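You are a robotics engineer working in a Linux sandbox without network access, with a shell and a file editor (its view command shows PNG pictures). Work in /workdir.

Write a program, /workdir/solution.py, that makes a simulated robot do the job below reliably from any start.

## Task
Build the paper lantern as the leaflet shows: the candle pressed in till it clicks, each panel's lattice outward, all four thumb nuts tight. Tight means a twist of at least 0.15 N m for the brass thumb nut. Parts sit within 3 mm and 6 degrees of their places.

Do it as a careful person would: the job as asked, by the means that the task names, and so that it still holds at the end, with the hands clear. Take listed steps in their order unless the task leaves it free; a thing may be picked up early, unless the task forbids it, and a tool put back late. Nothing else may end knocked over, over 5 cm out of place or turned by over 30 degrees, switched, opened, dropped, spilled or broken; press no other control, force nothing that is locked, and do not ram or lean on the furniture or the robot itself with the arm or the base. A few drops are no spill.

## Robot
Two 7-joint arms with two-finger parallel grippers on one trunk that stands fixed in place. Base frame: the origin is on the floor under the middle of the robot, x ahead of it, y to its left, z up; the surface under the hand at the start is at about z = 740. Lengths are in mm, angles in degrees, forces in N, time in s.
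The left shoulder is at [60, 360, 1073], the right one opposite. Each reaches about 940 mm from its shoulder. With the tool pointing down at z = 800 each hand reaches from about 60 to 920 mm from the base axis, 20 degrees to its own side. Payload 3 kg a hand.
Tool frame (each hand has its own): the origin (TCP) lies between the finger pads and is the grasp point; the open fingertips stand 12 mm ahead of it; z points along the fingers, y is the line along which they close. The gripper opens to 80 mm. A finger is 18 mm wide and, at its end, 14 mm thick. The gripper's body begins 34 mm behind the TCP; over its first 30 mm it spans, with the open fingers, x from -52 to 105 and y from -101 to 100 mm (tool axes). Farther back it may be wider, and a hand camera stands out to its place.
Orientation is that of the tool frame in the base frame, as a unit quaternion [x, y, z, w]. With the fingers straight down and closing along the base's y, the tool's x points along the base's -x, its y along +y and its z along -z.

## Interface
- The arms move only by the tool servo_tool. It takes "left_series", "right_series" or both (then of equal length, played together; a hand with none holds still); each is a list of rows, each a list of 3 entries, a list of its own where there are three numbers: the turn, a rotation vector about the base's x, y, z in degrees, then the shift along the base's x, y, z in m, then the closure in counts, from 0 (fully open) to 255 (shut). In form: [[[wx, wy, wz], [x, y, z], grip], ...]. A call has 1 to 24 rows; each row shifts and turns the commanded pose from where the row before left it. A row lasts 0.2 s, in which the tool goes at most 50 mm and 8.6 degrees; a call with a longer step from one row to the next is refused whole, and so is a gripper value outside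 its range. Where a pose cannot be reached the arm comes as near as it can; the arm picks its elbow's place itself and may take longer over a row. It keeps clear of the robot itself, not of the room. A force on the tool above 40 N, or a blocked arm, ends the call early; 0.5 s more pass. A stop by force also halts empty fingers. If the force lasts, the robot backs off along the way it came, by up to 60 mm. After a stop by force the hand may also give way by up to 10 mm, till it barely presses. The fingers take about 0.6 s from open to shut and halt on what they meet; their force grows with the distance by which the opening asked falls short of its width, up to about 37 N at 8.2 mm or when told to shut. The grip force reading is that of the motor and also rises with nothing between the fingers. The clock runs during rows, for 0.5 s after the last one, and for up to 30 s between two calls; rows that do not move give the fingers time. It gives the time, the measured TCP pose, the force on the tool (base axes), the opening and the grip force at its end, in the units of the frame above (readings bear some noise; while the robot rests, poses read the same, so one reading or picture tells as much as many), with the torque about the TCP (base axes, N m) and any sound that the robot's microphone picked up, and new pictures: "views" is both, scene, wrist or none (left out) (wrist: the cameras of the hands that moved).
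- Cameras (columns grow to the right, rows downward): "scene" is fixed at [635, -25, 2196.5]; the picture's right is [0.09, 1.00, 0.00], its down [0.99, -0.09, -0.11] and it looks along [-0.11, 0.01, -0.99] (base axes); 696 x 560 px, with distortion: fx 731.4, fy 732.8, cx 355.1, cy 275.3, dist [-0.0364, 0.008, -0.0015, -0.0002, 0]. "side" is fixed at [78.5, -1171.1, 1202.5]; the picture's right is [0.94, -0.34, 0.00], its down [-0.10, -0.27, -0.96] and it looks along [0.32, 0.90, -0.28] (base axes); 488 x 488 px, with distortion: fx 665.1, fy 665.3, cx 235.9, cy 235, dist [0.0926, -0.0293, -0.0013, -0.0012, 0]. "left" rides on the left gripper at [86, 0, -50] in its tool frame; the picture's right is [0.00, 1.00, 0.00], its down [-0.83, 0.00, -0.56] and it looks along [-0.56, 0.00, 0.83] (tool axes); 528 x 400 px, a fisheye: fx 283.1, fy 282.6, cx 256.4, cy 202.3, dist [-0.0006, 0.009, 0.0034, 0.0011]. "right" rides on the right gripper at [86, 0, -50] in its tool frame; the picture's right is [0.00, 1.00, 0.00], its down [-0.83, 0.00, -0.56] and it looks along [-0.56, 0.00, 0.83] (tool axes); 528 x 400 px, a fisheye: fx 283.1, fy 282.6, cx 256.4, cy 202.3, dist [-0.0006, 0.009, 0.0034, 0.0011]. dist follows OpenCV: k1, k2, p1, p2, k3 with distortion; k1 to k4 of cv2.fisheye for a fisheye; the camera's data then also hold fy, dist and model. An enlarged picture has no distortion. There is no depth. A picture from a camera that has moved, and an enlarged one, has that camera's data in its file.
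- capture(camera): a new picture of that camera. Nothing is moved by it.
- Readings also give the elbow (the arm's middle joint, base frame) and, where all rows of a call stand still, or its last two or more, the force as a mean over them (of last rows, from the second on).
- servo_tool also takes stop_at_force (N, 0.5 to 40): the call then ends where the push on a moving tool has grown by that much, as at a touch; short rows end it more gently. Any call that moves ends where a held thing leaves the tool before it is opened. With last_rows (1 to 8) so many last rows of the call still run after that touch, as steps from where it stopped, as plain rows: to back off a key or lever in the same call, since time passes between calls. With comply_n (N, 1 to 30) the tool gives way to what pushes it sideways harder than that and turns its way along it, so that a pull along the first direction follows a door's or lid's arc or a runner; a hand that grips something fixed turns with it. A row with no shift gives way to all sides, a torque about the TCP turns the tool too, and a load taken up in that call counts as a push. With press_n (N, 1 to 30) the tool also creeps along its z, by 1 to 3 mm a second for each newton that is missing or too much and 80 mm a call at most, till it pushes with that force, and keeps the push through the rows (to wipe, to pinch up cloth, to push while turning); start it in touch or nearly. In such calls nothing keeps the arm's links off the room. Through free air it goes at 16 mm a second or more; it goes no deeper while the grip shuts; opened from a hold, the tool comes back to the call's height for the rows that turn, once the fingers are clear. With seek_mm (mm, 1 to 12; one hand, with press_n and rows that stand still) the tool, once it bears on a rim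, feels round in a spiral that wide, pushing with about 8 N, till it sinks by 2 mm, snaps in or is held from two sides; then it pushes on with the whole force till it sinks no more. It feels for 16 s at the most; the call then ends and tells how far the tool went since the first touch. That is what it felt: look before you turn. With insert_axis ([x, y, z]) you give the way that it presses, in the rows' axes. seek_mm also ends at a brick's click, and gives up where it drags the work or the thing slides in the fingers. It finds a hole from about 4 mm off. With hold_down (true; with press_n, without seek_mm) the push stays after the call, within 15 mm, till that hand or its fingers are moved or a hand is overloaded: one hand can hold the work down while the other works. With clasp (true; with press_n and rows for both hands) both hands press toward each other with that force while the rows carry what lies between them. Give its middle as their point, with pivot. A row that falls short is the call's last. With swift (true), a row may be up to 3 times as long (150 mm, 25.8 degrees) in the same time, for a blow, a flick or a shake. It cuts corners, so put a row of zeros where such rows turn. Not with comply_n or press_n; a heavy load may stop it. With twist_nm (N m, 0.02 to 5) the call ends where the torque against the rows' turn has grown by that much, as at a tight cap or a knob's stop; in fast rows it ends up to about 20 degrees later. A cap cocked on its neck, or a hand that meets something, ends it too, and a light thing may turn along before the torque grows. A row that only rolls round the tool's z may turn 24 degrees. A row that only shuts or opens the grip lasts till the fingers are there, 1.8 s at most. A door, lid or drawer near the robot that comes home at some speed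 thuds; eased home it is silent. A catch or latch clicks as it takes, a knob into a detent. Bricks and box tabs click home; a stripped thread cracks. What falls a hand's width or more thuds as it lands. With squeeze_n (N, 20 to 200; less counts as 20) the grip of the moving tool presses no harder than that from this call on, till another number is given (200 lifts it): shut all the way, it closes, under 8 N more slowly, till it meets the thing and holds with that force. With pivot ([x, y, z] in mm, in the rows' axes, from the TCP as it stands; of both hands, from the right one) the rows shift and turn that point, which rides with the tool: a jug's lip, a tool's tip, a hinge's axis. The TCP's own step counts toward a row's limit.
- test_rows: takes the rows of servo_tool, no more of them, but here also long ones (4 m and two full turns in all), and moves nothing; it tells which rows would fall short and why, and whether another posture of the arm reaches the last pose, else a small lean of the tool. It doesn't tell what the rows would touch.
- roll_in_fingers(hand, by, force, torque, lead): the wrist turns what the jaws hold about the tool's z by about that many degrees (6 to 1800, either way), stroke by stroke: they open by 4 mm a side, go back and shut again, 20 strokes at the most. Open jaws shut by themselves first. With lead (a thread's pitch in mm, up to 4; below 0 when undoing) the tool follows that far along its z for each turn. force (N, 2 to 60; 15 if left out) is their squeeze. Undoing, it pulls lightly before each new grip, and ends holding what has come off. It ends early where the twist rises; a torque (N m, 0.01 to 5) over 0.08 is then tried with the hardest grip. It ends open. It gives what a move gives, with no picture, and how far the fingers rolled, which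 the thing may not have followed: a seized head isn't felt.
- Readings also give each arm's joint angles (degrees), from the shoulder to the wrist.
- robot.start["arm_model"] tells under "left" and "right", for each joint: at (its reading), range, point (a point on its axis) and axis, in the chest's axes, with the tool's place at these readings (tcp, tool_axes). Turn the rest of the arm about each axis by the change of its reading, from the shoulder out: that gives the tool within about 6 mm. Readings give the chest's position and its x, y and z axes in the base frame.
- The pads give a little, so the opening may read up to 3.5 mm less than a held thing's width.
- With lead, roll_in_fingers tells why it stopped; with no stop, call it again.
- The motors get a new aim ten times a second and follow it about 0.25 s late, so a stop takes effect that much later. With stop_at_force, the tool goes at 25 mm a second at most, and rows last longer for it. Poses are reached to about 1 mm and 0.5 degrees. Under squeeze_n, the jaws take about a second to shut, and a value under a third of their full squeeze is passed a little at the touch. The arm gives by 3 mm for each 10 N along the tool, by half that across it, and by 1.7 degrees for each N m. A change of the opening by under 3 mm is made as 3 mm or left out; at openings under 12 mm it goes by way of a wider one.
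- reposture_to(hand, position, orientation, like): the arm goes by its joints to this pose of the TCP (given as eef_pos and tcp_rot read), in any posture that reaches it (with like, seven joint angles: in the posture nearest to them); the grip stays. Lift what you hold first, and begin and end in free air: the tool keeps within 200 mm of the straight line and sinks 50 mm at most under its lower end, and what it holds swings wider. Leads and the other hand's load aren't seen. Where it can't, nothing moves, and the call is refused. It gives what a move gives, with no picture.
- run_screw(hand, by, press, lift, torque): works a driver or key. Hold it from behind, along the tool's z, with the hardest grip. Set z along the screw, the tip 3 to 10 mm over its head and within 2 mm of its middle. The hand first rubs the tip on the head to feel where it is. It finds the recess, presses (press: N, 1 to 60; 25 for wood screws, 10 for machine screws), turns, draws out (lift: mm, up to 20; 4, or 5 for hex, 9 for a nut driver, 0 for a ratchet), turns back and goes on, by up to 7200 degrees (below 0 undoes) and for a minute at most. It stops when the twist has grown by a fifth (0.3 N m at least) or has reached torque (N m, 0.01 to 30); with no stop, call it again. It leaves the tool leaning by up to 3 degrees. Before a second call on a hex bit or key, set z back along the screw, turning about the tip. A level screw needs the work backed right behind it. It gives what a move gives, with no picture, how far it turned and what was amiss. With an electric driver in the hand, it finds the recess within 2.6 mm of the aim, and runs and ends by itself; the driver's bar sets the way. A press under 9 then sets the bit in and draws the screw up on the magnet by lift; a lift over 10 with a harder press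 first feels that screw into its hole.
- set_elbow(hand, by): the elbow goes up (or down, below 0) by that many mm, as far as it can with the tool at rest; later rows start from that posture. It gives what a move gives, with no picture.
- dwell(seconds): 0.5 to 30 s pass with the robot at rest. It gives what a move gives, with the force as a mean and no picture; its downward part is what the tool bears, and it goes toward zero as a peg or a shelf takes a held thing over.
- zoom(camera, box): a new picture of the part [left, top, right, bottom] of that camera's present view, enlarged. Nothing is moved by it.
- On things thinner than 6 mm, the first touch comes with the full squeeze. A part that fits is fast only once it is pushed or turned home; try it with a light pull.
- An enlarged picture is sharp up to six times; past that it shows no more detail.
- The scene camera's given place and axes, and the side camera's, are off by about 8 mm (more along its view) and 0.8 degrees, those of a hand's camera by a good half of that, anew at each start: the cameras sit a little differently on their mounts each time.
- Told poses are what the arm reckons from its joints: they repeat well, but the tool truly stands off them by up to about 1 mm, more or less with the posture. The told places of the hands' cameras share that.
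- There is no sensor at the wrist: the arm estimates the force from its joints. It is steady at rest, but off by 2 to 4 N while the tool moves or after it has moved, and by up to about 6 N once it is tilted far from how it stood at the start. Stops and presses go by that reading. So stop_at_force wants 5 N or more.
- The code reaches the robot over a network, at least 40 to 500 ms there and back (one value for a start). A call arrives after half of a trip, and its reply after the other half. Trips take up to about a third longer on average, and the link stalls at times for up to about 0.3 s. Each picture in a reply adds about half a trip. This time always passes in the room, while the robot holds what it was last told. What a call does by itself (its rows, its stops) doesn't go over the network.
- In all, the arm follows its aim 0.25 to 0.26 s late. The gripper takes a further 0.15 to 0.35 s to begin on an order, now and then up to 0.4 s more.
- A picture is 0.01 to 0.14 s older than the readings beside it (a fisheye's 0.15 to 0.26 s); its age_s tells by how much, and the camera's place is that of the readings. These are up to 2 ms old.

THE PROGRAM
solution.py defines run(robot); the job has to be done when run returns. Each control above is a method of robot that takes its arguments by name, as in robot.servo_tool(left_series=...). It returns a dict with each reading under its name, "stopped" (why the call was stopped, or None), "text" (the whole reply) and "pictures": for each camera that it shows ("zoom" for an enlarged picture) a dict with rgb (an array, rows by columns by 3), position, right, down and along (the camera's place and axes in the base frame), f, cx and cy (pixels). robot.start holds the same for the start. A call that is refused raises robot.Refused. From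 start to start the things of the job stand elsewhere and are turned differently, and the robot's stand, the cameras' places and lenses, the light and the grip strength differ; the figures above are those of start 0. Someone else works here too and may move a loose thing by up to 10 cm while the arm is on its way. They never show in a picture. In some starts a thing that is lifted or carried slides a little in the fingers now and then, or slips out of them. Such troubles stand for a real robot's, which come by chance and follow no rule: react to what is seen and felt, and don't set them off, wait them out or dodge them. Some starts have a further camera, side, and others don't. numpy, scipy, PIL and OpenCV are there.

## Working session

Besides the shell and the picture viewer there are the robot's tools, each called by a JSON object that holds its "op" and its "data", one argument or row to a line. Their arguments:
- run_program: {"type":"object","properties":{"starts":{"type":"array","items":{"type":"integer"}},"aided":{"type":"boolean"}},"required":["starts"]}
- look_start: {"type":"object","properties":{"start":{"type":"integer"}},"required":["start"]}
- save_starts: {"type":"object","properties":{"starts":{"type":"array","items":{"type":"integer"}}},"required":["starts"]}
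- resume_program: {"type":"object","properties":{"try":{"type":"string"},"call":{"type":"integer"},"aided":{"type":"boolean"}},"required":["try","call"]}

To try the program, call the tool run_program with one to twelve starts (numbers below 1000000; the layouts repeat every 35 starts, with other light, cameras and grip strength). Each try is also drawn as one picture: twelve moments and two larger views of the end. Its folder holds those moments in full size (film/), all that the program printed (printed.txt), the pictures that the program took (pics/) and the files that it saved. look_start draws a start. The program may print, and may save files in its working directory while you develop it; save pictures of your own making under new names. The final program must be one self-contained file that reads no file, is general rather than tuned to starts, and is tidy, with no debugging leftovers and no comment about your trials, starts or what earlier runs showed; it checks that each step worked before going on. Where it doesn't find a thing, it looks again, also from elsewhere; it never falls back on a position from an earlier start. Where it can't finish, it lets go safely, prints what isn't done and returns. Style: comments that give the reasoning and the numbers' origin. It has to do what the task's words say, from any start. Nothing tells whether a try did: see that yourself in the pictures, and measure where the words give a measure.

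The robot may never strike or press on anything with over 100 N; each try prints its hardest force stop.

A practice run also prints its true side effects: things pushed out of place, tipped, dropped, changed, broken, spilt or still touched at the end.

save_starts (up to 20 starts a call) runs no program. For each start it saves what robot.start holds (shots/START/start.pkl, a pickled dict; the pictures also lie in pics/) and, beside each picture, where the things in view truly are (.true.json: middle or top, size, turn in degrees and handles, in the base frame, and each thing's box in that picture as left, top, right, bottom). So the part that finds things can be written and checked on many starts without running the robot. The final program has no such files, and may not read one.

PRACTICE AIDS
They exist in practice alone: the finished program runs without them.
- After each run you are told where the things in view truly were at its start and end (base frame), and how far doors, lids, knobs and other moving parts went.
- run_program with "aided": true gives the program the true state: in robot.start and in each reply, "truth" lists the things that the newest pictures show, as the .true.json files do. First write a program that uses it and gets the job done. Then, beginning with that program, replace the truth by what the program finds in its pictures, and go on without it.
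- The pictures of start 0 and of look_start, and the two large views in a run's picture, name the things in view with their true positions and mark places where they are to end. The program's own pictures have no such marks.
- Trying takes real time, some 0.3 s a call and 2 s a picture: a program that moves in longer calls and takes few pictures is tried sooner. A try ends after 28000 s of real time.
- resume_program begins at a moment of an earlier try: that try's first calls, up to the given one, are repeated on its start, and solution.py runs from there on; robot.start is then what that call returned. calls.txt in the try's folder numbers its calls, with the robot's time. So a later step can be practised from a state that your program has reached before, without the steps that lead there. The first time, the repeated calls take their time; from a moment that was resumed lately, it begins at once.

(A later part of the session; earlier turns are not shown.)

{"op": "run_program", "data": {
  "starts": [181,182,183,184,185,186,187,188,189,190,191,192]
}}

```text
start 181: the program ran to its end; ended at 1587 s after 611 calls; force stops 0; side effects: none; picture: runs/080_start181/film.png
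truly, at the start (base frame, mm): lantern base middle [441.0, -12.0, 760.0], turned 9.0 degrees; lantern post middle [718.0, -28.0, 835.0], turned -7.0 degrees; paper panel middle [618.0, 194.0, 812.0], turned -86.0 degrees; lantern post middle [711.0, -87.0, 835.0], turned -97.0 degrees; paper panel middle [662.0, 197.0, 812.0], turned -86.0 degrees; lantern post middle [771.0, -94.0, 835.0], turned 83.0 degrees; paper panel middle [697.0, 199.0, 812.0], turned -86.0 degrees; lantern post middle [778.0, -34.0, 835.0], turned 173.0 degrees; paper panel middle [742.0, 202.0, 812.0], turned -86.0 degrees; lantern top frame middle [681.0, 456.0, 747.0], turned -142.0 degrees; candle middle [723.0, -322.0, 758.0], turned 91.0 degrees; brass thumb nut middle [674.0, -297.0, 748.0], turned 89.0 degrees; brass thumb nut middle [725.0, -205.0, 748.0], turned -104.0 degrees; brass thumb nut middle [563.0, -332.0, 748.0], turned 74.0 degrees; brass thumb nut middle [662.0, -217.0, 748.0], turned 62.0 degrees; panel stand middle [680.0, 198.0, 753.0], turned -86.0 degrees
truly, at the end (base frame, mm): lantern base middle [440.0, -10.0, 760.0], turned 45.0 degrees; lantern post middle [356.0, -10.0, 837.0], turned -48.0 degrees; paper panel middle [398.0, -52.0, 834.0], turned -45.0 degrees; lantern post middle [441.0, 75.0, 837.0], turned -139.0 degrees; paper panel middle [482.0, -52.0, 834.0], turned 46.0 degrees; lantern post middle [440.0, -94.0, 837.0], turned 41.0 degrees; paper panel middle [482.0, 32.0, 834.0], turned 135.0 degrees; lantern post middle [525.0, -10.0, 837.0], turned 132.0 degrees; paper panel middle [398.0, 33.0, 834.0], turned -135.0 degrees; lantern top frame middle [440.0, -9.0, 907.0], turned 135.0 degrees; candle middle [440.0, -10.0, 800.0],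 turned 149.0 degrees; brass thumb nut middle [525.0, -10.0, 922.0], turned 128.0 degrees; brass thumb nut middle [440.0, -94.0, 922.0], turned -73.0 degrees; brass thumb nut middle [356.0, -10.0, 922.0], turned 111.0 degrees; brass thumb nut middle [441.0, 75.0, 922.0], turned 81.0 degrees
The lantern is built.

start 182: the program ran to its end; ended at 1683 s after 702 calls; force stops 0; side effects: none; picture: runs/080_start182/film.png
truly, at the start (base frame, mm): lantern base middle [556.0, 25.0, 760.0], turned 178.0 degrees; lantern post middle [749.0, -110.0, 835.0], turned 25.0 degrees; paper panel middle [583.0, 290.0, 812.0], turned -115.0 degrees; lantern post middle [774.0, -164.0, 835.0], turned -65.0 degrees; paper panel middle [623.0, 271.0, 812.0], turned -115.0 degrees; lantern post middle [828.0, -139.0, 835.0], turned 115.0 degrees; paper panel middle [656.0, 256.0, 812.0], turned -115.0 degrees; lantern post middle [803.0, -85.0, 835.0], turned -155.0 degrees; paper panel middle [696.0, 237.0, 812.0], turned -115.0 degrees; lantern top frame middle [607.0, 487.0, 747.0], turned -6.0 degrees; candle middle [435.0, -145.0, 758.0], turned -175.0 degrees; brass thumb nut middle [557.0, -295.0, 748.0], turned 19.0 degrees; brass thumb nut middle [649.0, -284.0, 748.0], turned -71.0 degrees; brass thumb nut middle [592.0, -118.0, 748.0], turned 68.0 degrees; brass thumb nut middle [836.0, -341.0, 748.0], turned 68.0 degrees; panel stand middle [639.0, 263.0, 753.0], turned -115.0 degrees
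truly, at the end (base frame, mm): lantern base middle [509.0, 47.0, 760.0], turned 147.0 degrees; lantern post middle [526.0, -36.0, 837.0], turned 53.0 degrees; paper panel middle [476.0, -3.0, 834.0], turned -33.0 degrees; lantern post middle [426.0, 30.0, 837.0], turned -37.0 degrees; paper panel middle [542.0, 97.0, 834.0], turned 147.0 degrees; lantern post middle [592.0, 64.0, 837.0], turned 143.0 degrees; paper panel middle [559.0, 14.0, 834.0], turned 57.0 degrees; lantern post middle [492.0, 130.0, 837.0], turned -122.0 degrees; paper panel middle [459.0, 80.0, 834.0], turned -123.0 degrees; lantern top frame middle [509.0, 47.0, 907.0], turned -34.0 degrees; candle middle [509.0, 47.0, 800.0], turned -176.0 degrees; brass thumb nut middle [426.0, 30.0, 922.0], turned 79.0 degrees; brass thumb nut middle [492.0, 130.0, 922.0], turned -32.0 degrees; brass thumb nut middle [526.0, -36.0, 922.0], turned 10.0 degrees; brass thumb nut middle [592.0, 64.0, 922.0], turned 130.0 degrees
Setback: the candle has been moved
Setback: the post did not lie in the fingers as it should
Setback: the nut has slipped from the fingers
The lantern is built.

start 183: the program ran to its end; ended at 1669 s after 669 calls; force stops 1, the hardest at 56 N; side effects: none; picture: runs/080_start183/film.png
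truly, at the start (base frame, mm): lantern base middle [752.0, 145.0, 760.0], turned -164.0 degrees; lantern post middle [675.0, 9.0, 835.0], turned -8.0 degrees; paper panel middle [630.0, 355.0, 812.0], turned -99.0 degrees; lantern post middle [666.0, -50.0, 835.0], turned -98.0 degrees; paper panel middle [674.0, 348.0, 812.0], turned -99.0 degrees; lantern post middle [726.0, -59.0, 835.0], turned 82.0 degrees; paper panel middle [709.0, 343.0, 812.0], turned -99.0 degrees; lantern post middle [734.0, 1.0, 835.0], turned 172.0 degrees; paper panel middle [753.0, 336.0, 812.0], turned -99.0 degrees; lantern top frame middle [702.0, 559.0, 747.0], turned -85.0 degrees; candle middle [583.0, 2.0, 758.0], turned -18.0 degrees; brass thumb nut middle [747.0, -308.0, 748.0], turned -178.0 degrees; brass thumb nut middle [609.0, -255.0, 748.0], turned 33.0 degrees; brass thumb nut middle [802.0, -76.0, 748.0], turned -132.0 degrees; brass thumb nut middle [829.0, -144.0, 748.0], turned 159.0 degrees; post stand middle [700.0, -25.0, 754.0], turned -98.0 degrees
truly, at the end (base frame, mm): lantern base middle [441.0, 149.0, 760.0], turned -120.0 degrees; lantern post middle [358.0, 127.0, 837.0], turned -35.0 degrees; paper panel middle [410.0, 97.0, 834.0], turned -30.0 degrees; lantern post middle [419.0, 231.0, 837.0], turned -125.0 degrees; paper panel middle [471.0, 200.0, 834.0], turned 150.0 degrees; lantern post middle [462.0, 67.0, 837.0], turned 55.0 degrees; paper panel middle [493.0, 118.0, 834.0], turned 60.0 degrees; lantern post middle [523.0, 170.0, 837.0], turned 145.0 degrees; paper panel middle [389.0, 179.0, 834.0], turned -120.0 degrees; lantern top frame middle [441.0, 149.0, 907.0], turned -120.0 degrees; candle middle [441.0, 149.0, 800.0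], turned -16.0 degrees; brass thumb nut middle [419.0, 231.0, 922.0], turned -144.0 degrees; brass thumb nut middle [358.0, 127.0, 922.0], turned 62.0 degrees; brass thumb nut middle [462.0, 67.0, 923.0], turned -97.0 degrees; brass thumb nut middle [523.0, 170.0, 923.0], turned -179.0 degrees
The lantern is built.

start 184: the program ran to its end; ended at 1751 s after 626 calls; force stops 0; side effects: none; picture: runs/080_start184/film.png
truly, at the start (base frame, mm): lantern base middle [636.0, 112.0, 760.0], turned -85.0 degrees; lantern post middle [673.0, -68.0, 835.0], turned -22.0 degrees; paper panel middle [553.0, 282.0, 812.0], turned -78.0 degrees; lantern post middle [651.0, -123.0, 835.0], turned -112.0 degrees; paper panel middle [597.0, 291.0, 812.0], turned -78.0 degrees; lantern post middle [706.0, -146.0, 835.0], turned 68.0 degrees; paper panel middle [632.0, 298.0, 812.0], turned -78.0 degrees; lantern post middle [729.0, -90.0, 835.0], turned 158.0 degrees; paper panel middle [675.0, 307.0, 812.0], turned -78.0 degrees; lantern top frame middle [522.0, 535.0, 747.0], turned 13.0 degrees; candle middle [530.0, -149.0, 758.0], turned 158.0 degrees; brass thumb nut middle [802.0, -212.0, 748.0], turned 109.0 degrees; brass thumb nut middle [571.0, -270.0, 748.0], turned 101.0 degrees; brass thumb nut middle [882.0, -149.0, 748.0], turned 68.0 degrees; brass thumb nut middle [774.0, 98.0, 748.0], turned 152.0 degrees; post stand middle [690.0, -107.0, 754.0], turned -112.0 degrees
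truly, at the end (base frame, mm): lantern base middle [476.0, 44.0, 760.0], turned -128.0 degrees; lantern post middle [392.0, 33.0, 837.0], turned -42.0 degrees; paper panel middle [428.0, 81.0, 834.0], turned -127.0 degrees; lantern post middle [465.0, 128.0, 837.0], turned -132.0 degrees; paper panel middle [523.0, 7.0, 834.0], turned 53.0 degrees; lantern post middle [486.0, -40.0, 837.0], turned 48.0 degrees; paper panel middle [512.0, 91.0, 834.0], turned 143.0 degrees; lantern post middle [560.0, 55.0, 837.0], turned 138.0 degrees; paper panel middle [439.0, -3.0, 834.0], turned -37.0 degrees; lantern top frame middle [477.0, 44.0, 907.0], turned -38.0 degrees; candle middle [476.0, 44.0, 800.0], turned 62.0 degrees; brass thumb nut middle [560.0, 55.0, 922.0], turned 160.0 degrees; brass thumb nut middle [465.0, 128.0, 922.0], turned 151.0 degrees; brass thumb nut middle [486.0, -40.0, 922.0], turned 8.0 degrees; brass thumb nut middle [392.0, 33.0, 922.0], turned 94.0 degrees
The lantern is built.

start 185: the program ran to its end; ended at 1557 s after 603 calls; force stops 0; side effects: none; picture: runs/080_start185/film.png
truly, at the start (base frame, mm): lantern base middle [728.0, 43.0, 760.0], turned 178.0 degrees; lantern post middle [660.0, -104.0, 835.0], turned 10.0 degrees; paper panel middle [548.0, 252.0, 812.0], turned -107.0 degrees; lantern post middle [670.0, -163.0, 835.0], turned -80.0 degrees; paper panel middle [591.0, 238.0, 812.0], turned -107.0 degrees; lantern post middle [729.0, -153.0, 835.0], turned 100.0 degrees; paper panel middle [625.0, 228.0, 812.0], turned -107.0 degrees; lantern post middle [719.0, -94.0, 835.0], turned -170.0 degrees; paper panel middle [667.0, 214.0, 812.0], turned -107.0 degrees; lantern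 top frame middle [589.0, 454.0, 747.0], turned -22.0 degrees; candle middle [568.0, 74.0, 758.0], turned 0.0 degrees; brass thumb nut middle [680.0, -392.0, 748.0], turned 91.0 degrees; brass thumb nut middle [764.0, -264.0, 748.0], turned -169.0 degrees; brass thumb nut middle [617.0, -295.0, 748.0], turned -143.0 degrees; brass thumb nut middle [501.0, -203.0, 748.0], turned -19.0 degrees; post stand middle [694.0, -128.0, 754.0], turned -80.0 degrees
truly, at the end (base frame, mm): lantern base middle [449.0, -27.0, 760.0], turned 134.0 degrees; lantern post middle [364.0, -27.0, 837.0], turned -50.0 degrees; paper panel middle [407.0, 15.0, 834.0], turned -135.0 degrees; lantern post middle [448.0, -112.0, 837.0], turned 40.0 degrees; paper panel middle [491.0, -70.0, 834.0], turned 45.0 degrees; lantern post middle [450.0, 57.0, 837.0], turned -140.0 degrees; paper panel middle [492.0, 14.0, 834.0], turned 135.0 degrees; lantern post middle [534.0, -28.0, 837.0], turned 130.0 degrees; paper panel middle [406.0, -69.0, 834.0], turned -45.0 degrees; lantern top frame middle [450.0, -26.0, 907.0], turned -45.0 degrees; candle middle [449.0, -27.0, 800.0], turned 64.0 degrees; brass thumb nut middle [364.0, -27.0, 922.0], turned 140.0 degrees; brass thumb nut middle [534.0, -28.0, 922.0], turned -114.0 degrees; brass thumb nut middle [450.0, 57.0, 922.0], turned -101.0 degrees; brass thumb nut middle [448.0, -112.0, 922.0], turned -86.0 degrees
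The lantern is built.

start 186: the program ran to its end; ended at 1660 s after 730 calls; force stops 1, the hardest at 40 N; side effects: none; picture: runs/080_start186/film.png
truly, at the start (base frame, mm): lantern base middle [438.0, -72.0, 760.0], turned 158.0 degrees; lantern post middle [734.0, -108.0, 835.0], turned -19.0 degrees; paper panel middle [625.0, 177.0, 812.0], turned -125.0 degrees; lantern post middle [714.0, -165.0, 835.0], turned -109.0 degrees; paper panel middle [662.0, 152.0, 812.0], turned -125.0 degrees; lantern post middle [771.0, -184.0, 835.0], turned 71.0 degrees; paper panel middle [691.0, 132.0, 812.0], turned -125.0 degrees; lantern post middle [791.0, -127.0, 835.0], turned 161.0 degrees; paper panel middle [727.0, 106.0, 812.0], turned -125.0 degrees; lantern top frame middle [452.0, 293.0, 747.0], turned -6.0 degrees; candle middle [520.0, -373.0, 758.0], turned 168.0 degrees; brass thumb nut middle [602.0, -294.0, 748.0], turned 172.0 degrees; brass thumb nut middle [612.0, -169.0, 748.0], turned 141.0 degrees; brass thumb nut middle [589.0, -370.0, 748.0], turned 152.0 degrees; brass thumb nut middle [822.0, -296.0, 748.0], turned 120.0 degrees; post stand middle [753.0, -146.0, 754.0], turned -109.0 degrees
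truly, at the end (base frame, mm): lantern base middle [435.0, -71.0, 760.0], turned 131.0 degrees; lantern post middle [428.0, -156.0, 837.0], turned 36.0 degrees; paper panel middle [396.0, -26.0, 834.0], turned -139.0 degrees; lantern post middle [441.0, 13.0, 837.0], turned -143.0 degrees; paper panel middle [480.0, -32.0, 834.0], turned 131.0 degrees; lantern post middle [519.0, -78.0, 837.0], turned 126.0 degrees; paper panel middle [474.0, -117.0, 834.0], turned 41.0 degrees; lantern post middle [350.0, -65.0, 837.0], turned -53.0 degrees; paper panel middle [389.0, -110.0, 834.0], turned -49.0 degrees; lantern top frame middle [435.0, -71.0, 907.0], turned -49.0 degrees; candle middle [435.0, -71.0, 800.0], turned -52.0 degrees; brass thumb nut middle [441.0, 13.0, 922.0], turned -134.0 degrees; brass thumb nut middle [428.0, -156.0, 922.0], turned 162.0 degrees; brass thumb nut middle [351.0, -65.0, 922.0], turned -160.0 degrees; brass thumb nut middle [519.0, -78.0, 922.0], turned -178.0 degrees
Setback: the post has slipped from the fingers
The lantern is built.

start 187: the program ran to its end; ended at 1878 s after 766 calls; force stops 0; side effects: none; picture: runs/080_start187/film.png
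truly, at the start (base frame, mm): lantern base middle [672.0, -75.0, 760.0], turned -93.0 degrees; lantern post middle [725.0, -248.0, 835.0], turned -3.0 degrees; paper panel middle [554.0, 132.0, 812.0], turned -109.0 degrees; lantern post middle [722.0, -308.0, 835.0], turned -93.0 degrees; paper panel middle [596.0, 117.0, 812.0], turned -109.0 degrees; lantern post middle [782.0, -311.0, 835.0], turned 87.0 degrees; paper panel middle [629.0, 106.0, 812.0], turned -109.0 degrees; lantern post middle [784.0, -251.0, 835.0], turned 177.0 degrees; paper panel middle [671.0, 91.0, 812.0], turned -109.0 degrees; lantern top frame middle [550.0, 327.0, 747.0], turned 36.0 degrees; candle middle [714.0, -381.0, 758.0], turned 174.0 degrees; brass thumb nut middle [638.0, -381.0, 748.0], turned -136.0 degrees; brass thumb nut middle [683.0, -443.0, 748.0], turned 80.0 degrees; brass thumb nut middle [594.0, -221.0, 748.0], turned -92.0 degrees; brass thumb nut middle [544.0, -268.0, 748.0], turned 6.0 degrees; panel stand middle [612.0, 112.0, 753.0], turned -109.0 degrees
truly, at the end (base frame, mm): lantern base middle [450.0, -101.0, 760.0], turned -50.0 degrees; lantern post middle [443.0, -185.0, 837.0], turned 36.0 degrees; paper panel middle [489.0, -146.0, 834.0], turned 41.0 degrees; lantern post middle [365.0, -94.0, 837.0], turned -54.0 degrees; paper panel middle [495.0, -62.0, 834.0], turned 131.0 degrees; lantern post middle [534.0, -108.0, 837.0], turned 126.0 degrees; paper panel middle [404.0, -139.0, 834.0], turned -49.0 degrees; lantern post middle [456.0, -17.0, 837.0], turned -140.0 degrees; paper panel middle [411.0, -55.0, 834.0], turned -139.0 degrees; lantern top frame middle [449.0, -101.0, 907.0], turned -49.0 degrees; candle middle [450.0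, -101.0, 800.0], turned -70.0 degrees; brass thumb nut middle [456.0, -17.0, 922.0], turned -117.0 degrees; brass thumb nut middle [365.0, -94.0, 922.0], turned 103.0 degrees; brass thumb nut middle [534.0, -108.0, 922.0], turned -77.0 degrees; brass thumb nut middle [443.0, -185.0, 922.0], turned 22.0 degrees
Setback: the base is no longer where it was measured
Setback: the panel has slipped from the fingers
Setback: the nut has slipped from the fingers
The lantern is built.

start 188: the program ran to its end; ended at 1768 s after 869 calls; force stops 0; side effects: none; picture: runs/080_start188/film.png
truly, at the start (base frame, mm): lantern base middle [570.0, -122.0, 760.0], turned -5.0 degrees; lantern post middle [687.0, -270.0, 835.0], turned 3.0 degrees; paper panel middle [561.0, 64.0, 812.0], turned -81.0 degrees; lantern post middle [690.0, -330.0, 835.0], turned -87.0 degrees; paper panel middle [605.0, 71.0, 812.0], turned -81.0 degrees; lantern post middle [750.0, -327.0, 835.0], turned 93.0 degrees; paper panel middle [640.0, 77.0, 812.0], turned -81.0 degrees; lantern post middle [747.0, -267.0, 835.0], turned -177.0 degrees; paper panel middle [684.0, 84.0, 812.0], turned -81.0 degrees; lantern top frame middle [615.0, 252.0, 747.0], turned 90.0 degrees; candle middle [769.0, -407.0, 758.0], turned 99.0 degrees; brass thumb nut middle [697.0, -199.0, 748.0], turned 13.0 degrees; brass thumb nut middle [839.0, -220.0, 748.0], turned 75.0 degrees; brass thumb nut middle [596.0, -264.0, 748.0], turned 123.0 degrees; brass thumb nut middle [612.0, -553.0, 748.0], turned -5.0 degrees; panel stand middle [623.0, 74.0, 753.0], turned -81.0 degrees
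truly, at the end (base frame, mm): lantern base middle [438.0, -147.0, 760.0], turned 36.0 degrees; lantern post middle [424.0, -231.0, 837.0], turned 31.0 degrees; paper panel middle [389.0, -182.0, 834.0], turned -54.0 degrees; lantern post middle [354.0, -133.0, 837.0], turned -58.0 degrees; paper panel middle [487.0, -112.0, 834.0], turned 126.0 degrees; lantern post middle [521.0, -161.0, 837.0], turned 123.0 degrees; paper panel middle [473.0, -196.0, 834.0], turned 36.0 degrees; lantern post middle [452.0, -63.0, 837.0], turned -148.0 degrees; paper panel middle [403.0, -98.0, 834.0], turned -144.0 degrees; lantern top frame middle [438.0, -147.0, 907.0], turned 36.0 degrees; candle middle [438.0, -147.0, 800.0], turned 141.0 degrees; brass thumb nut middle [354.0, -133.0, 922.0], turned 32.0 degrees; brass thumb nut middle [424.0, -231.0, 922.0], turned 80.0 degrees; brass thumb nut middle [452.0, -63.0, 922.0], turned 134.0 degrees; brass thumb nut middle [521.0, -161.0, 922.0], turned 19.0 degrees
Setback: the panel doesn't go into its place
The lantern is built.

start 189: the program ran to its end; ended at 1677 s after 718 calls; force stops 0; side effects: none; picture: runs/080_start189/film.png
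truly, at the start (base frame, mm): lantern base middle [741.0, 58.0, 760.0], turned 0.0 degrees; lantern post middle [720.0, -110.0, 835.0], turned 0.0 degrees; paper panel middle [712.0, 220.0, 812.0], turned -86.0 degrees; lantern post middle [720.0, -170.0, 835.0], turned -90.0 degrees; paper panel middle [756.0, 223.0, 812.0], turned -86.0 degrees; lantern post middle [780.0, -170.0, 835.0], turned 90.0 degrees; paper panel middle [792.0, 225.0, 812.0], turned -86.0 degrees; lantern post middle [780.0, -110.0, 835.0], turned 180.0 degrees; paper panel middle [836.0, 229.0, 812.0], turned -86.0 degrees; lantern top frame middle [785.0, 412.0, 747.0], turned 115.0 degrees; candle middle [651.0, -112.0, 758.0], turned 109.0 degrees; brass thumb nut middle [634.0, -391.0, 748.0], turned 33.0 degrees; brass thumb nut middle [821.0, -254.0, 748.0], turned -126.0 degrees; brass thumb nut middle [623.0, -42.0, 748.0], turned -173.0 degrees; brass thumb nut middle [863.0, -98.0, 748.0], turned 20.0 degrees; post stand middle [750.0, -140.0, 754.0], turned -90.0 degrees
truly, at the end (base frame, mm): lantern base middle [506.0, 101.0, 760.0], turned -30.0 degrees; lantern post middle [424.0, 79.0, 837.0], turned -34.0 degrees; paper panel middle [475.0, 49.0, 834.0], turned -30.0 degrees; lantern post middle [527.0, 19.0, 837.0], turned 56.0 degrees; paper panel middle [558.0, 70.0, 834.0], turned 60.0 degrees; lantern post middle [484.0, 183.0, 837.0], turned -124.0 degrees; paper panel middle [536.0, 152.0, 834.0], turned 150.0 degrees; lantern post middle [588.0, 122.0, 837.0], turned 145.0 degrees; paper panel middle [454.0, 131.0, 834.0], turned -120.0 degrees; lantern top frame middle [506.0, 101.0, 907.0], turned 60.0 degrees; candle middle [506.0, 101.0, 800.0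], turned -40.0 degrees; brass thumb nut middle [484.0, 183.0, 922.0], turned 90.0 degrees; brass thumb nut middle [527.0, 19.0, 923.0], turned -172.0 degrees; brass thumb nut middle [424.0, 79.0, 922.0], turned 77.0 degrees; brass thumb nut middle [588.0, 122.0, 923.0], turned -34.0 degrees
The lantern is built.

start 190: the program ran to its end; ended at 1550 s after 663 calls; force stops 1, the hardest at 40 N; side effects: none; picture: runs/080_start190/film.png
truly, at the start (base frame, mm): lantern base middle [630.0, -56.0, 760.0], turned -94.0 degrees; lantern post middle [673.0, -207.0, 835.0], turned 23.0 degrees; paper panel middle [528.0, 132.0, 812.0], turned -79.0 degrees; lantern post middle [697.0, -263.0, 835.0], turned -67.0 degrees; paper panel middle [572.0, 140.0, 812.0], turned -79.0 degrees; lantern post middle [752.0, -239.0, 835.0], turned 113.0 degrees; paper panel middle [607.0, 147.0, 812.0], turned -79.0 degrees; lantern post middle [728.0, -184.0, 835.0], turned -157.0 degrees; paper panel middle [650.0, 155.0, 812.0], turned -79.0 degrees; lantern top frame middle [531.0, 372.0, 747.0], turned 45.0 degrees; candle middle [507.0, -396.0, 758.0], turned -2.0 degrees; brass thumb nut middle [756.0, -362.0, 748.0], turned 130.0 degrees; brass thumb nut middle [863.0, -410.0, 748.0], turned 8.0 degrees; brass thumb nut middle [588.0, -187.0, 748.0], turned 122.0 degrees; brass thumb nut middle [539.0, -313.0, 748.0], turned -91.0 degrees; panel stand middle [589.0, 144.0, 753.0], turned -79.0 degrees
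truly, at the end (base frame, mm): lantern base middle [428.0, -95.0, 760.0], turned -51.0 degrees; lantern post middle [419.0, -179.0, 837.0], turned 35.0 degrees; paper panel middle [381.0, -132.0, 834.0], turned -51.0 degrees; lantern post middle [344.0, -86.0, 837.0], turned -55.0 degrees; paper panel middle [474.0, -57.0, 834.0], turned 130.0 degrees; lantern post middle [512.0, -104.0, 837.0], turned 125.0 degrees; paper panel middle [465.0, -141.0, 834.0], turned 40.0 degrees; lantern post middle [437.0, -10.0, 837.0], turned -145.0 degrees; paper panel middle [390.0, -48.0, 834.0], turned -140.0 degrees; lantern top frame middle [428.0, -95.0, 907.0], turned 39.0 degrees; candle middle [428.0, -95.0, 800.0], turned 101.0 degrees; brass thumb nut middle [512.0, -104.0, 922.0], turned 148.0 degrees; brass thumb nut middle [344.0, -86.0, 922.0], turned 18.0 degrees; brass thumb nut middle [419.0, -179.0, 922.0], turned 148.0 degrees; brass thumb nut middle [437.0, -10.0, 922.0], turned -78.0 degrees
Setback: the candle has been moved
The lantern is built.

start 191: the program ran to its end; ended at 1672 s after 756 calls; force stops 0; side effects: none; picture: runs/080_start191/film.png
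truly, at the start (base frame, mm): lantern base middle [811.0, 35.0, 760.0], turned 99.0 degrees; lantern post middle [754.0, -114.0, 835.0], turned 6.0 degrees; paper panel middle [606.0, 230.0, 812.0], turned -68.0 degrees; lantern post middle [761.0, -174.0, 835.0], turned -84.0 degrees; paper panel middle [647.0, 246.0, 812.0], turned -68.0 degrees; lantern post middle [820.0, -167.0, 835.0], turned 96.0 degrees; paper panel middle [680.0, 259.0, 812.0], turned -68.0 degrees; lantern post middle [814.0, -108.0, 835.0], turned -174.0 degrees; paper panel middle [722.0, 276.0, 812.0], turned -68.0 degrees; lantern top frame middle [688.0, 484.0, 747.0], turned 91.0 degrees; candle middle [689.0, 48.0, 758.0], turned 90.0 degrees; brass thumb nut middle [486.0, -177.0, 748.0], turned -87.0 degrees; brass thumb nut middle [606.0, -96.0, 748.0], turned 43.0 degrees; brass thumb nut middle [629.0, 59.0, 748.0], turned 83.0 degrees; brass thumb nut middle [921.0, -165.0, 748.0], turned -131.0 degrees; post stand middle [787.0, -141.0, 754.0], turned -84.0 degrees
truly, at the end (base frame, mm): lantern base middle [448.0, 3.0, 760.0], turned 136.0 degrees; lantern post middle [449.0, -82.0, 837.0], turned 43.0 degrees; paper panel middle [406.0, -40.0, 835.0], turned -43.0 degrees; lantern post middle [363.0, 1.0, 837.0], turned -47.0 degrees; paper panel middle [489.0, 46.0, 834.0], turned 137.0 degrees; lantern post middle [533.0, 5.0, 837.0], turned 132.0 degrees; paper panel middle [491.0, -39.0, 834.0], turned 46.0 degrees; lantern post middle [446.0, 87.0, 837.0], turned -137.0 degrees; paper panel middle [404.0, 44.0, 835.0], turned -134.0 degrees; lantern top frame middle [448.0, 4.0, 907.0], turned 47.0 degrees; candle middle [448.0, 3.0, 800.0], turned 146.0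 degrees; brass thumb nut middle [363.0, 1.0, 922.0], turned -61.0 degrees; brass thumb nut middle [445.0, 87.0, 923.0], turned 77.0 degrees; brass thumb nut middle [449.0, -81.0, 923.0], turned -5.0 degrees; brass thumb nut middle [533.0, 5.0, 923.0], turned 142.0 degrees
Setback: the right arm has no clear way
The lantern is built.

start 192: the program ran to its end; ended at 985 s after 452 calls; force stops 0; side effects: none; picture: runs/080_start192/film.png
truly, at the start (base frame, mm): lantern base middle [684.0, 74.0, 760.0], turned -92.0 degrees; lantern post middle [601.0, -70.0, 835.0], turned 10.0 degrees; paper panel middle [642.0, 247.0, 812.0], turned -79.0 degrees; lantern post middle [611.0, -129.0, 835.0], turned -80.0 degrees; paper panel middle [686.0, 255.0, 812.0], turned -79.0 degrees; lantern post middle [670.0, -119.0, 835.0], turned 100.0 degrees; paper panel middle [721.0, 262.0, 812.0], turned -79.0 degrees; lantern post middle [660.0, -59.0, 835.0], turned -170.0 degrees; paper panel middle [765.0, 270.0, 812.0], turned -79.0 degrees; lantern top frame middle [682.0, 504.0, 747.0], turned 40.0 degrees; candle middle [738.0, -315.0, 758.0], turned 5.0 degrees; brass thumb nut middle [492.0, 77.0, 748.0], turned -169.0 degrees; brass thumb nut middle [768.0, -227.0, 748.0], turned -59.0 degrees; brass thumb nut middle [552.0, 85.0, 748.0], turned 107.0 degrees; brass thumb nut middle [532.0, -109.0, 748.0], turned -163.0 degrees; post stand middle [635.0, -94.0, 754.0], turned -80.0 degrees
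truly, at the end (base frame, mm): lantern base middle [380.0, 41.0, 760.0], turned -127.0 degrees; lantern post middle [296.0, 28.0, 837.0], turned -37.0 degrees; paper panel middle [456.0, 169.0, 742.0], turned -48.0 degrees; lantern post middle [367.0, 125.0, 837.0], turned -126.0 degrees; paper panel middle [344.0, -7.0, 834.0], turned -37.0 degrees; lantern post middle [392.0, -43.0, 837.0], turned 54.0 degrees; paper panel middle [427.0, 5.0, 834.0], turned 54.0 degrees; lantern post middle [463.0, 54.0, 837.0], turned 143.0 degrees; paper panel middle [332.0, 77.0, 834.0], turned -127.0 degrees; lantern top frame middle [682.0, 504.0, 747.0], turned 40.0 degrees; candle middle [380.0, 41.0, 800.0], turned -36.0 degrees; brass thumb nut middle [315.0, -60.0, 748.0], turned -162.0 degrees; brass thumb nut middle [768.0, -227.0, 748.0], turned -59.0 degrees; brass thumb nut middle [310.0, -225.0, 748.0], turned 71.0 degrees; brass thumb nut middle [532.0, -109.0, 748.0], turned -163.0 degrees
Setback: the panel has slipped from the fingers
Setback: a panel lies where no hand gets at it
Setback: a panel lies where no hand gets at it
Setback: a panel lies where no hand gets at it
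Setback: a panel lies where no hand gets at it
Setback: a panel lies where no hand gets at it
Setback: a panel lies where no hand gets at it
Setback: a panel lies where no hand gets at it
Setback: a panel lies where no hand gets at it
Setback: a panel lies where no hand gets at it
Setback: a panel lies where no hand gets at it
Setback: a panel lies where no hand gets at it
Setback: a panel lies where no hand gets at it
Setback: a panel lies where no hand gets at it
Setback: a panel lies where no hand gets at it
Setback: a panel lies where no hand gets at it
Setback: a panel lies where no hand gets at it
Giving up: a step failed again and again
Not done, left to fit: 1 of 4 panels, 1 of 1 top frame, 4 of 4 thumb nuts
```

```bash
cd /workdir && ls runs/080_start183 && head -3 runs/080_start183/calls.txt && for s in 183 186 190; do echo == $s; grep -n -i "force\|stop" runs/080_start$s/calls.txt | head -5; cat runs/080_start$s/printed.txt | cut -c1-200 | head; done
```

```text
calls.txt
film
film.png
pics
printed.txt
solution.py
1 2.2 s servo_tool
2 4.4 s servo_tool
3 4.5 s capture
== 183
The lantern is built.
== 186
Setback: the post has slipped from the fingers
The lantern is built.
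== 190
Setback: the candle has been moved
The lantern is built.
```

View /workdir/runs/080_start192/film.png

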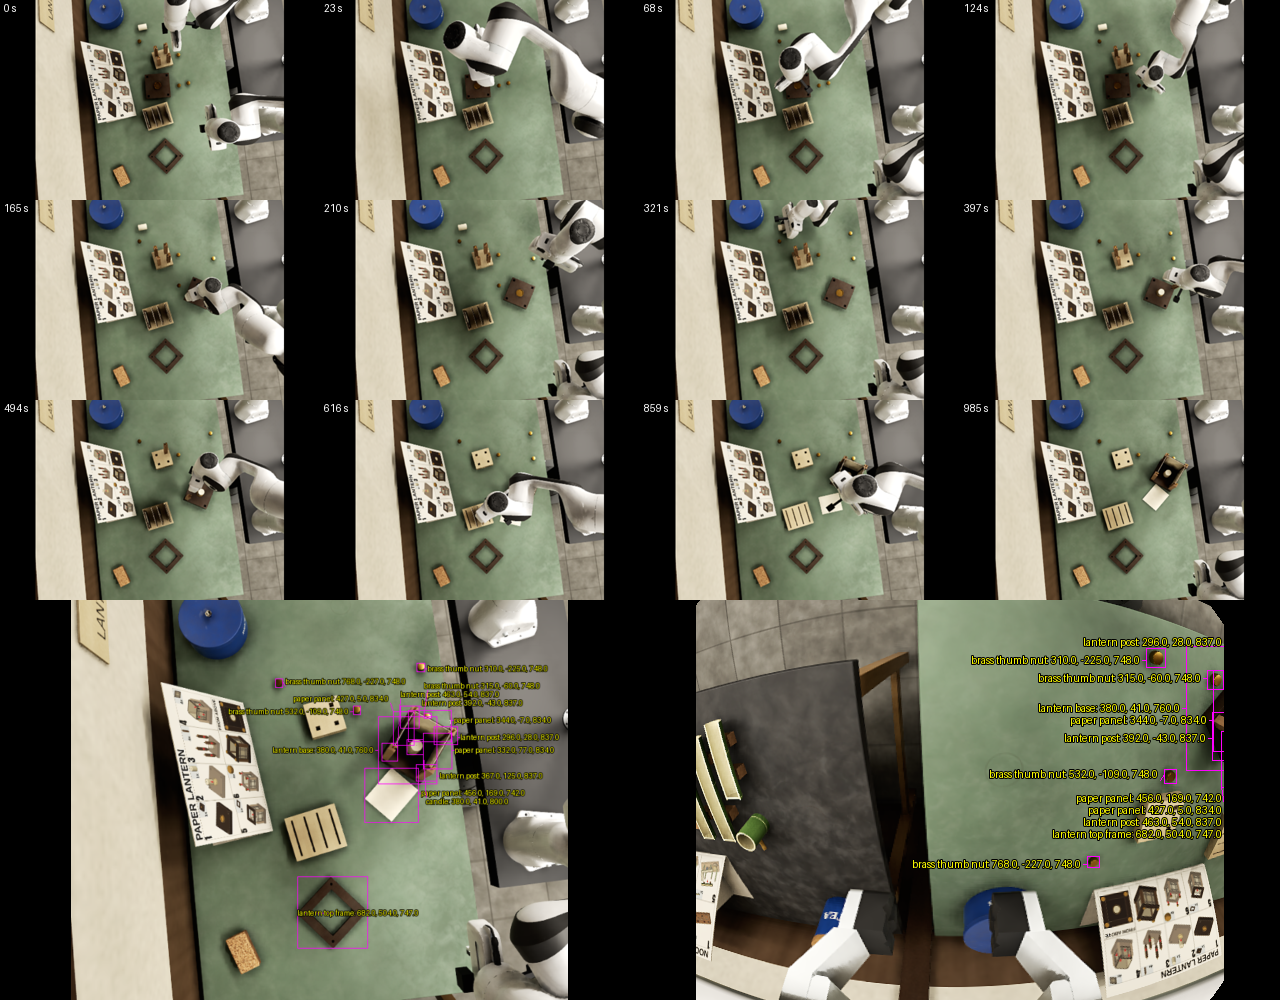

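View /workdir/runs/080_start183/film.png

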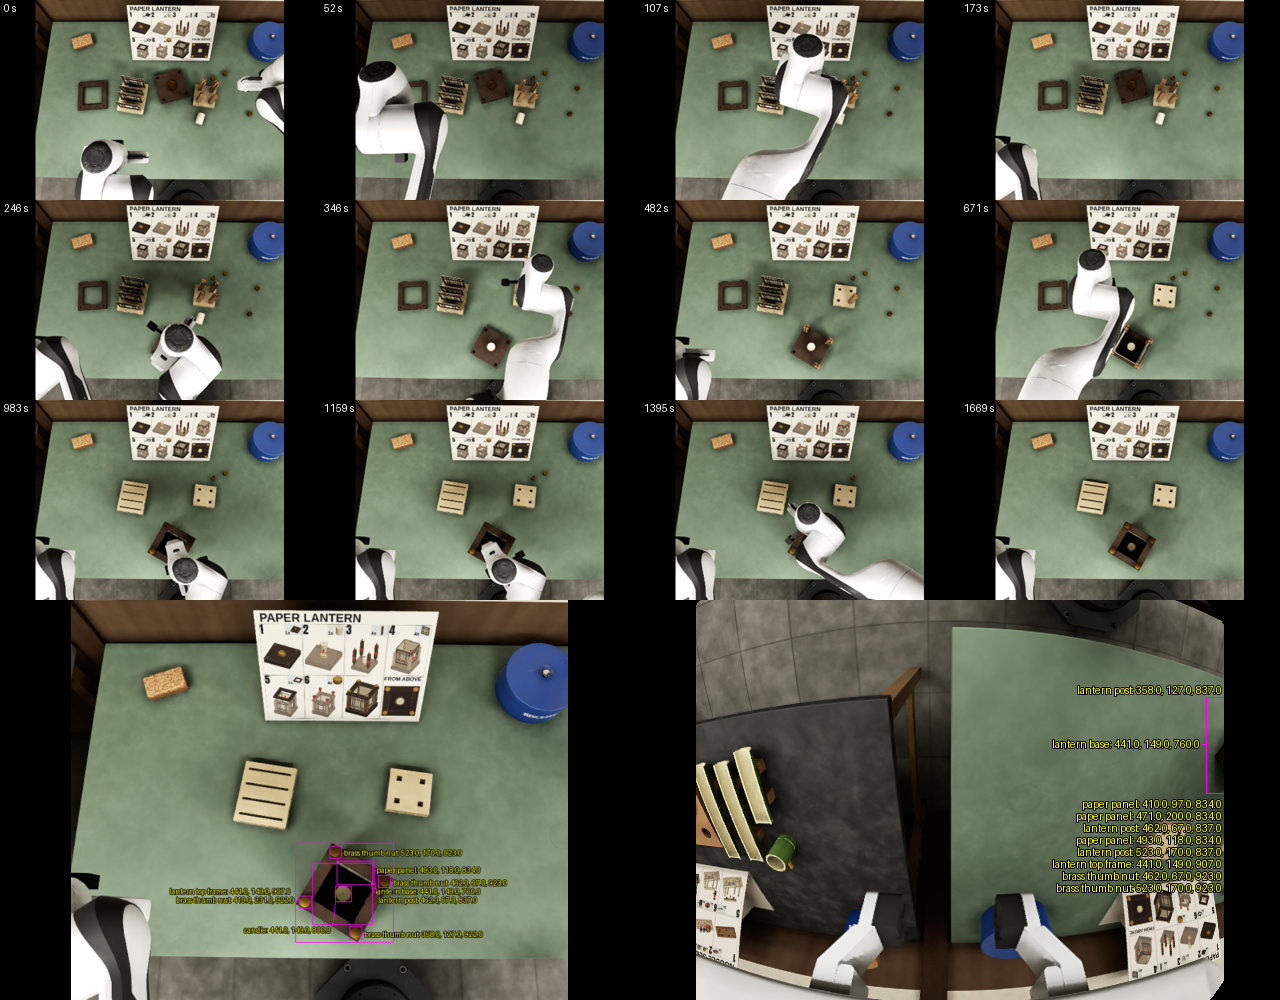

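```bash
cd /workdir && cat > t_end.py <<'E'
# checks the true end states of batch 080 (copied from the tool's reply)
import numpy as np
E={181:((440,-10,45),[(356,-10,-48),(441,75,-139),(440,-94,41),(525,-10,132)],[(398,-52,-45),(482,-52,46),(482,32,135),(398,33,-135)],(440,-9,135)),
182:((509,47,147),[(526,-36,53),(426,30,-37),(592,64,143),(492,130,-122)],[(476,-3,-33),(542,97,147),(559,14,57),(459,80,-123)],(509,47,-34)),
183:((441,149,-120),[(358,127,-35),(419,231,-125),(462,67,55),(523,170,145)],[(410,97,-30),(471,200,150),(493,118,60),(389,179,-120)],(441,149,-120)),
184:((476,44,-128),[(392,33,-42),(465,128,-132),(486,-40,48),(560,55,138)],[(428,81,-127),(523,7,53),(512,91,143),(439,-3,-37)],(477,44,-38)),
185:((449,-27,134),[(364,-27,-50),(448,-112,40),(450,57,-140),(534,-28,130)],[(407,15,-135),(491,-70,45),(492,14,135),(406,-69,-45)],(450,-26,-45)),
186:((435,-71,131),[(428,-156,36),(441,13,-143),(519,-78,126),(350,-65,-53)],[(396,-26,-139),(480,-32,131),(474,-117,41),(389,-110,-49)],(435,-71,-49)),
187:((450,-101,-50),[(443,-185,36),(365,-94,-54),(534,-108,126),(456,-17,-140)],[(489,-146,41),(495,-62,131),(404,-139,-49),(411,-55,-139)],(449,-101,-49)),
188:((438,-147,36),[(424,-231,31),(354,-133,-58),(521,-161,123),(452,-63,-148)],[(389,-182,-54),(487,-112,126),(473,-196,36),(403,-98,-144)],(438,-147,36)),
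189:((506,101,-30),[(424,79,-34),(527,19,56),(484,183,-124),(588,122,145)],[(475,49,-30),(558,70,60),(536,152,150),(454,131,-120)],(506,101,60)),
190:((428,-95,-51),[(419,-179,35),(344,-86,-55),(512,-104,125),(437,-10,-145)],[(381,-132,-51),(474,-57,130),(465,-141,40),(390,-48,-140)],(428,-95,39)),
191:((448,3,136),[(449,-82,43),(363,1,-47),(533,5,132),(446,87,-137)],[(406,-40,-43),(489,46,137),(491,-39,46),(404,44,-134)],(448,4,47))}
w=lambda a,m=360:(a+m/2)%m-m/2
for s,((x,y,t),P,Q,F) in E.items():
    def off(px,py,r,a0):
        a=np.degrees(np.arctan2(py-y,px-x)); a=t+a0+90*round((a-t-a0)/90); return np.hypot(px-x-r*np.cos(np.radians(a)),py-y-r*np.sin(np.radians(a))),a
    po=[(off(px,py,84.85,45),pt) for px,py,pt in P]; qo=[(off(px,py,60,0),pt) for px,py,pt in Q]
    print(s,'posts mm',round(max(d for (d,a),_ in po),1),'deg',[int(w(pt-(a+135))) for (d,a),pt in po],'| panels mm',round(max(d for (d,a),_ in qo),1),'lattice off outward',[int(w(pt-90-a)) for (d,a),pt in qo],'| frame',round(np.hypot(F[0]-x,F[1]-y),1),w(F[2]-t,90))
E
python3 t_end.py; ls -d runs/*_start{17,52,87,122,157} 2>/dev/null; ls runs/*_start157 | grep step | head -30
```

```text
181 posts mm 1.0 deg [-3, -4, -4, -3] | panels mm 0.7 lattice off outward [0, 1, 0, 0] | frame 1.0 0.0
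182 posts mm 0.6 deg [-4, -4, -4, 1] | panels mm 0.5 lattice off outward [0, 0, 0, 0] | frame 0.0 -1.0
183 posts mm 1.0 deg [-5, -5, -5, -5] | panels mm 1.0 lattice off outward [0, 0, 0, 0] | frame 0.0 0.0
184 posts mm 0.7 deg [-4, -4, -4, -4] | panels mm 1.0 lattice off outward [1, 1, 1, 1] | frame 1.0 0.0
185 posts mm 1.5 deg [-4, -4, -4, -4] | panels mm 1.2 lattice off outward [1, 1, 1, 1] | frame 1.4 1.0
186 posts mm 1.3 deg [-5, -4, -5, -4] | panels mm 0.8 lattice off outward [0, 0, 0, 0] | frame 0.0 0.0
187 posts mm 1.5 deg [-4, -4, -4, 0] | panels mm 1.1 lattice off outward [1, 1, 1, 1] | frame 1.0 1.0
188 posts mm 1.1 deg [-5, -4, -3, -4] | panels mm 0.5 lattice off outward [0, 0, 0, 0] | frame 0.0 0.0
189 posts mm 1.0 deg [-4, -4, -4, -5] | panels mm 1.0 lattice off outward [0, 0, 0, 0] | frame 0.0 0.0
190 posts mm 0.6 deg [-4, -4, -4, -4] | panels mm 1.0 lattice off outward [0, 1, 1, 1] | frame 0.0 0.0
191 posts mm 1.0 deg [-3, -3, -4, -3] | panels mm 1.1 lattice off outward [1, 1, 0, 0] | frame 1.0 1.0
runs/029_start17
runs/056_start87
runs/066_start122
runs/069_start157
```

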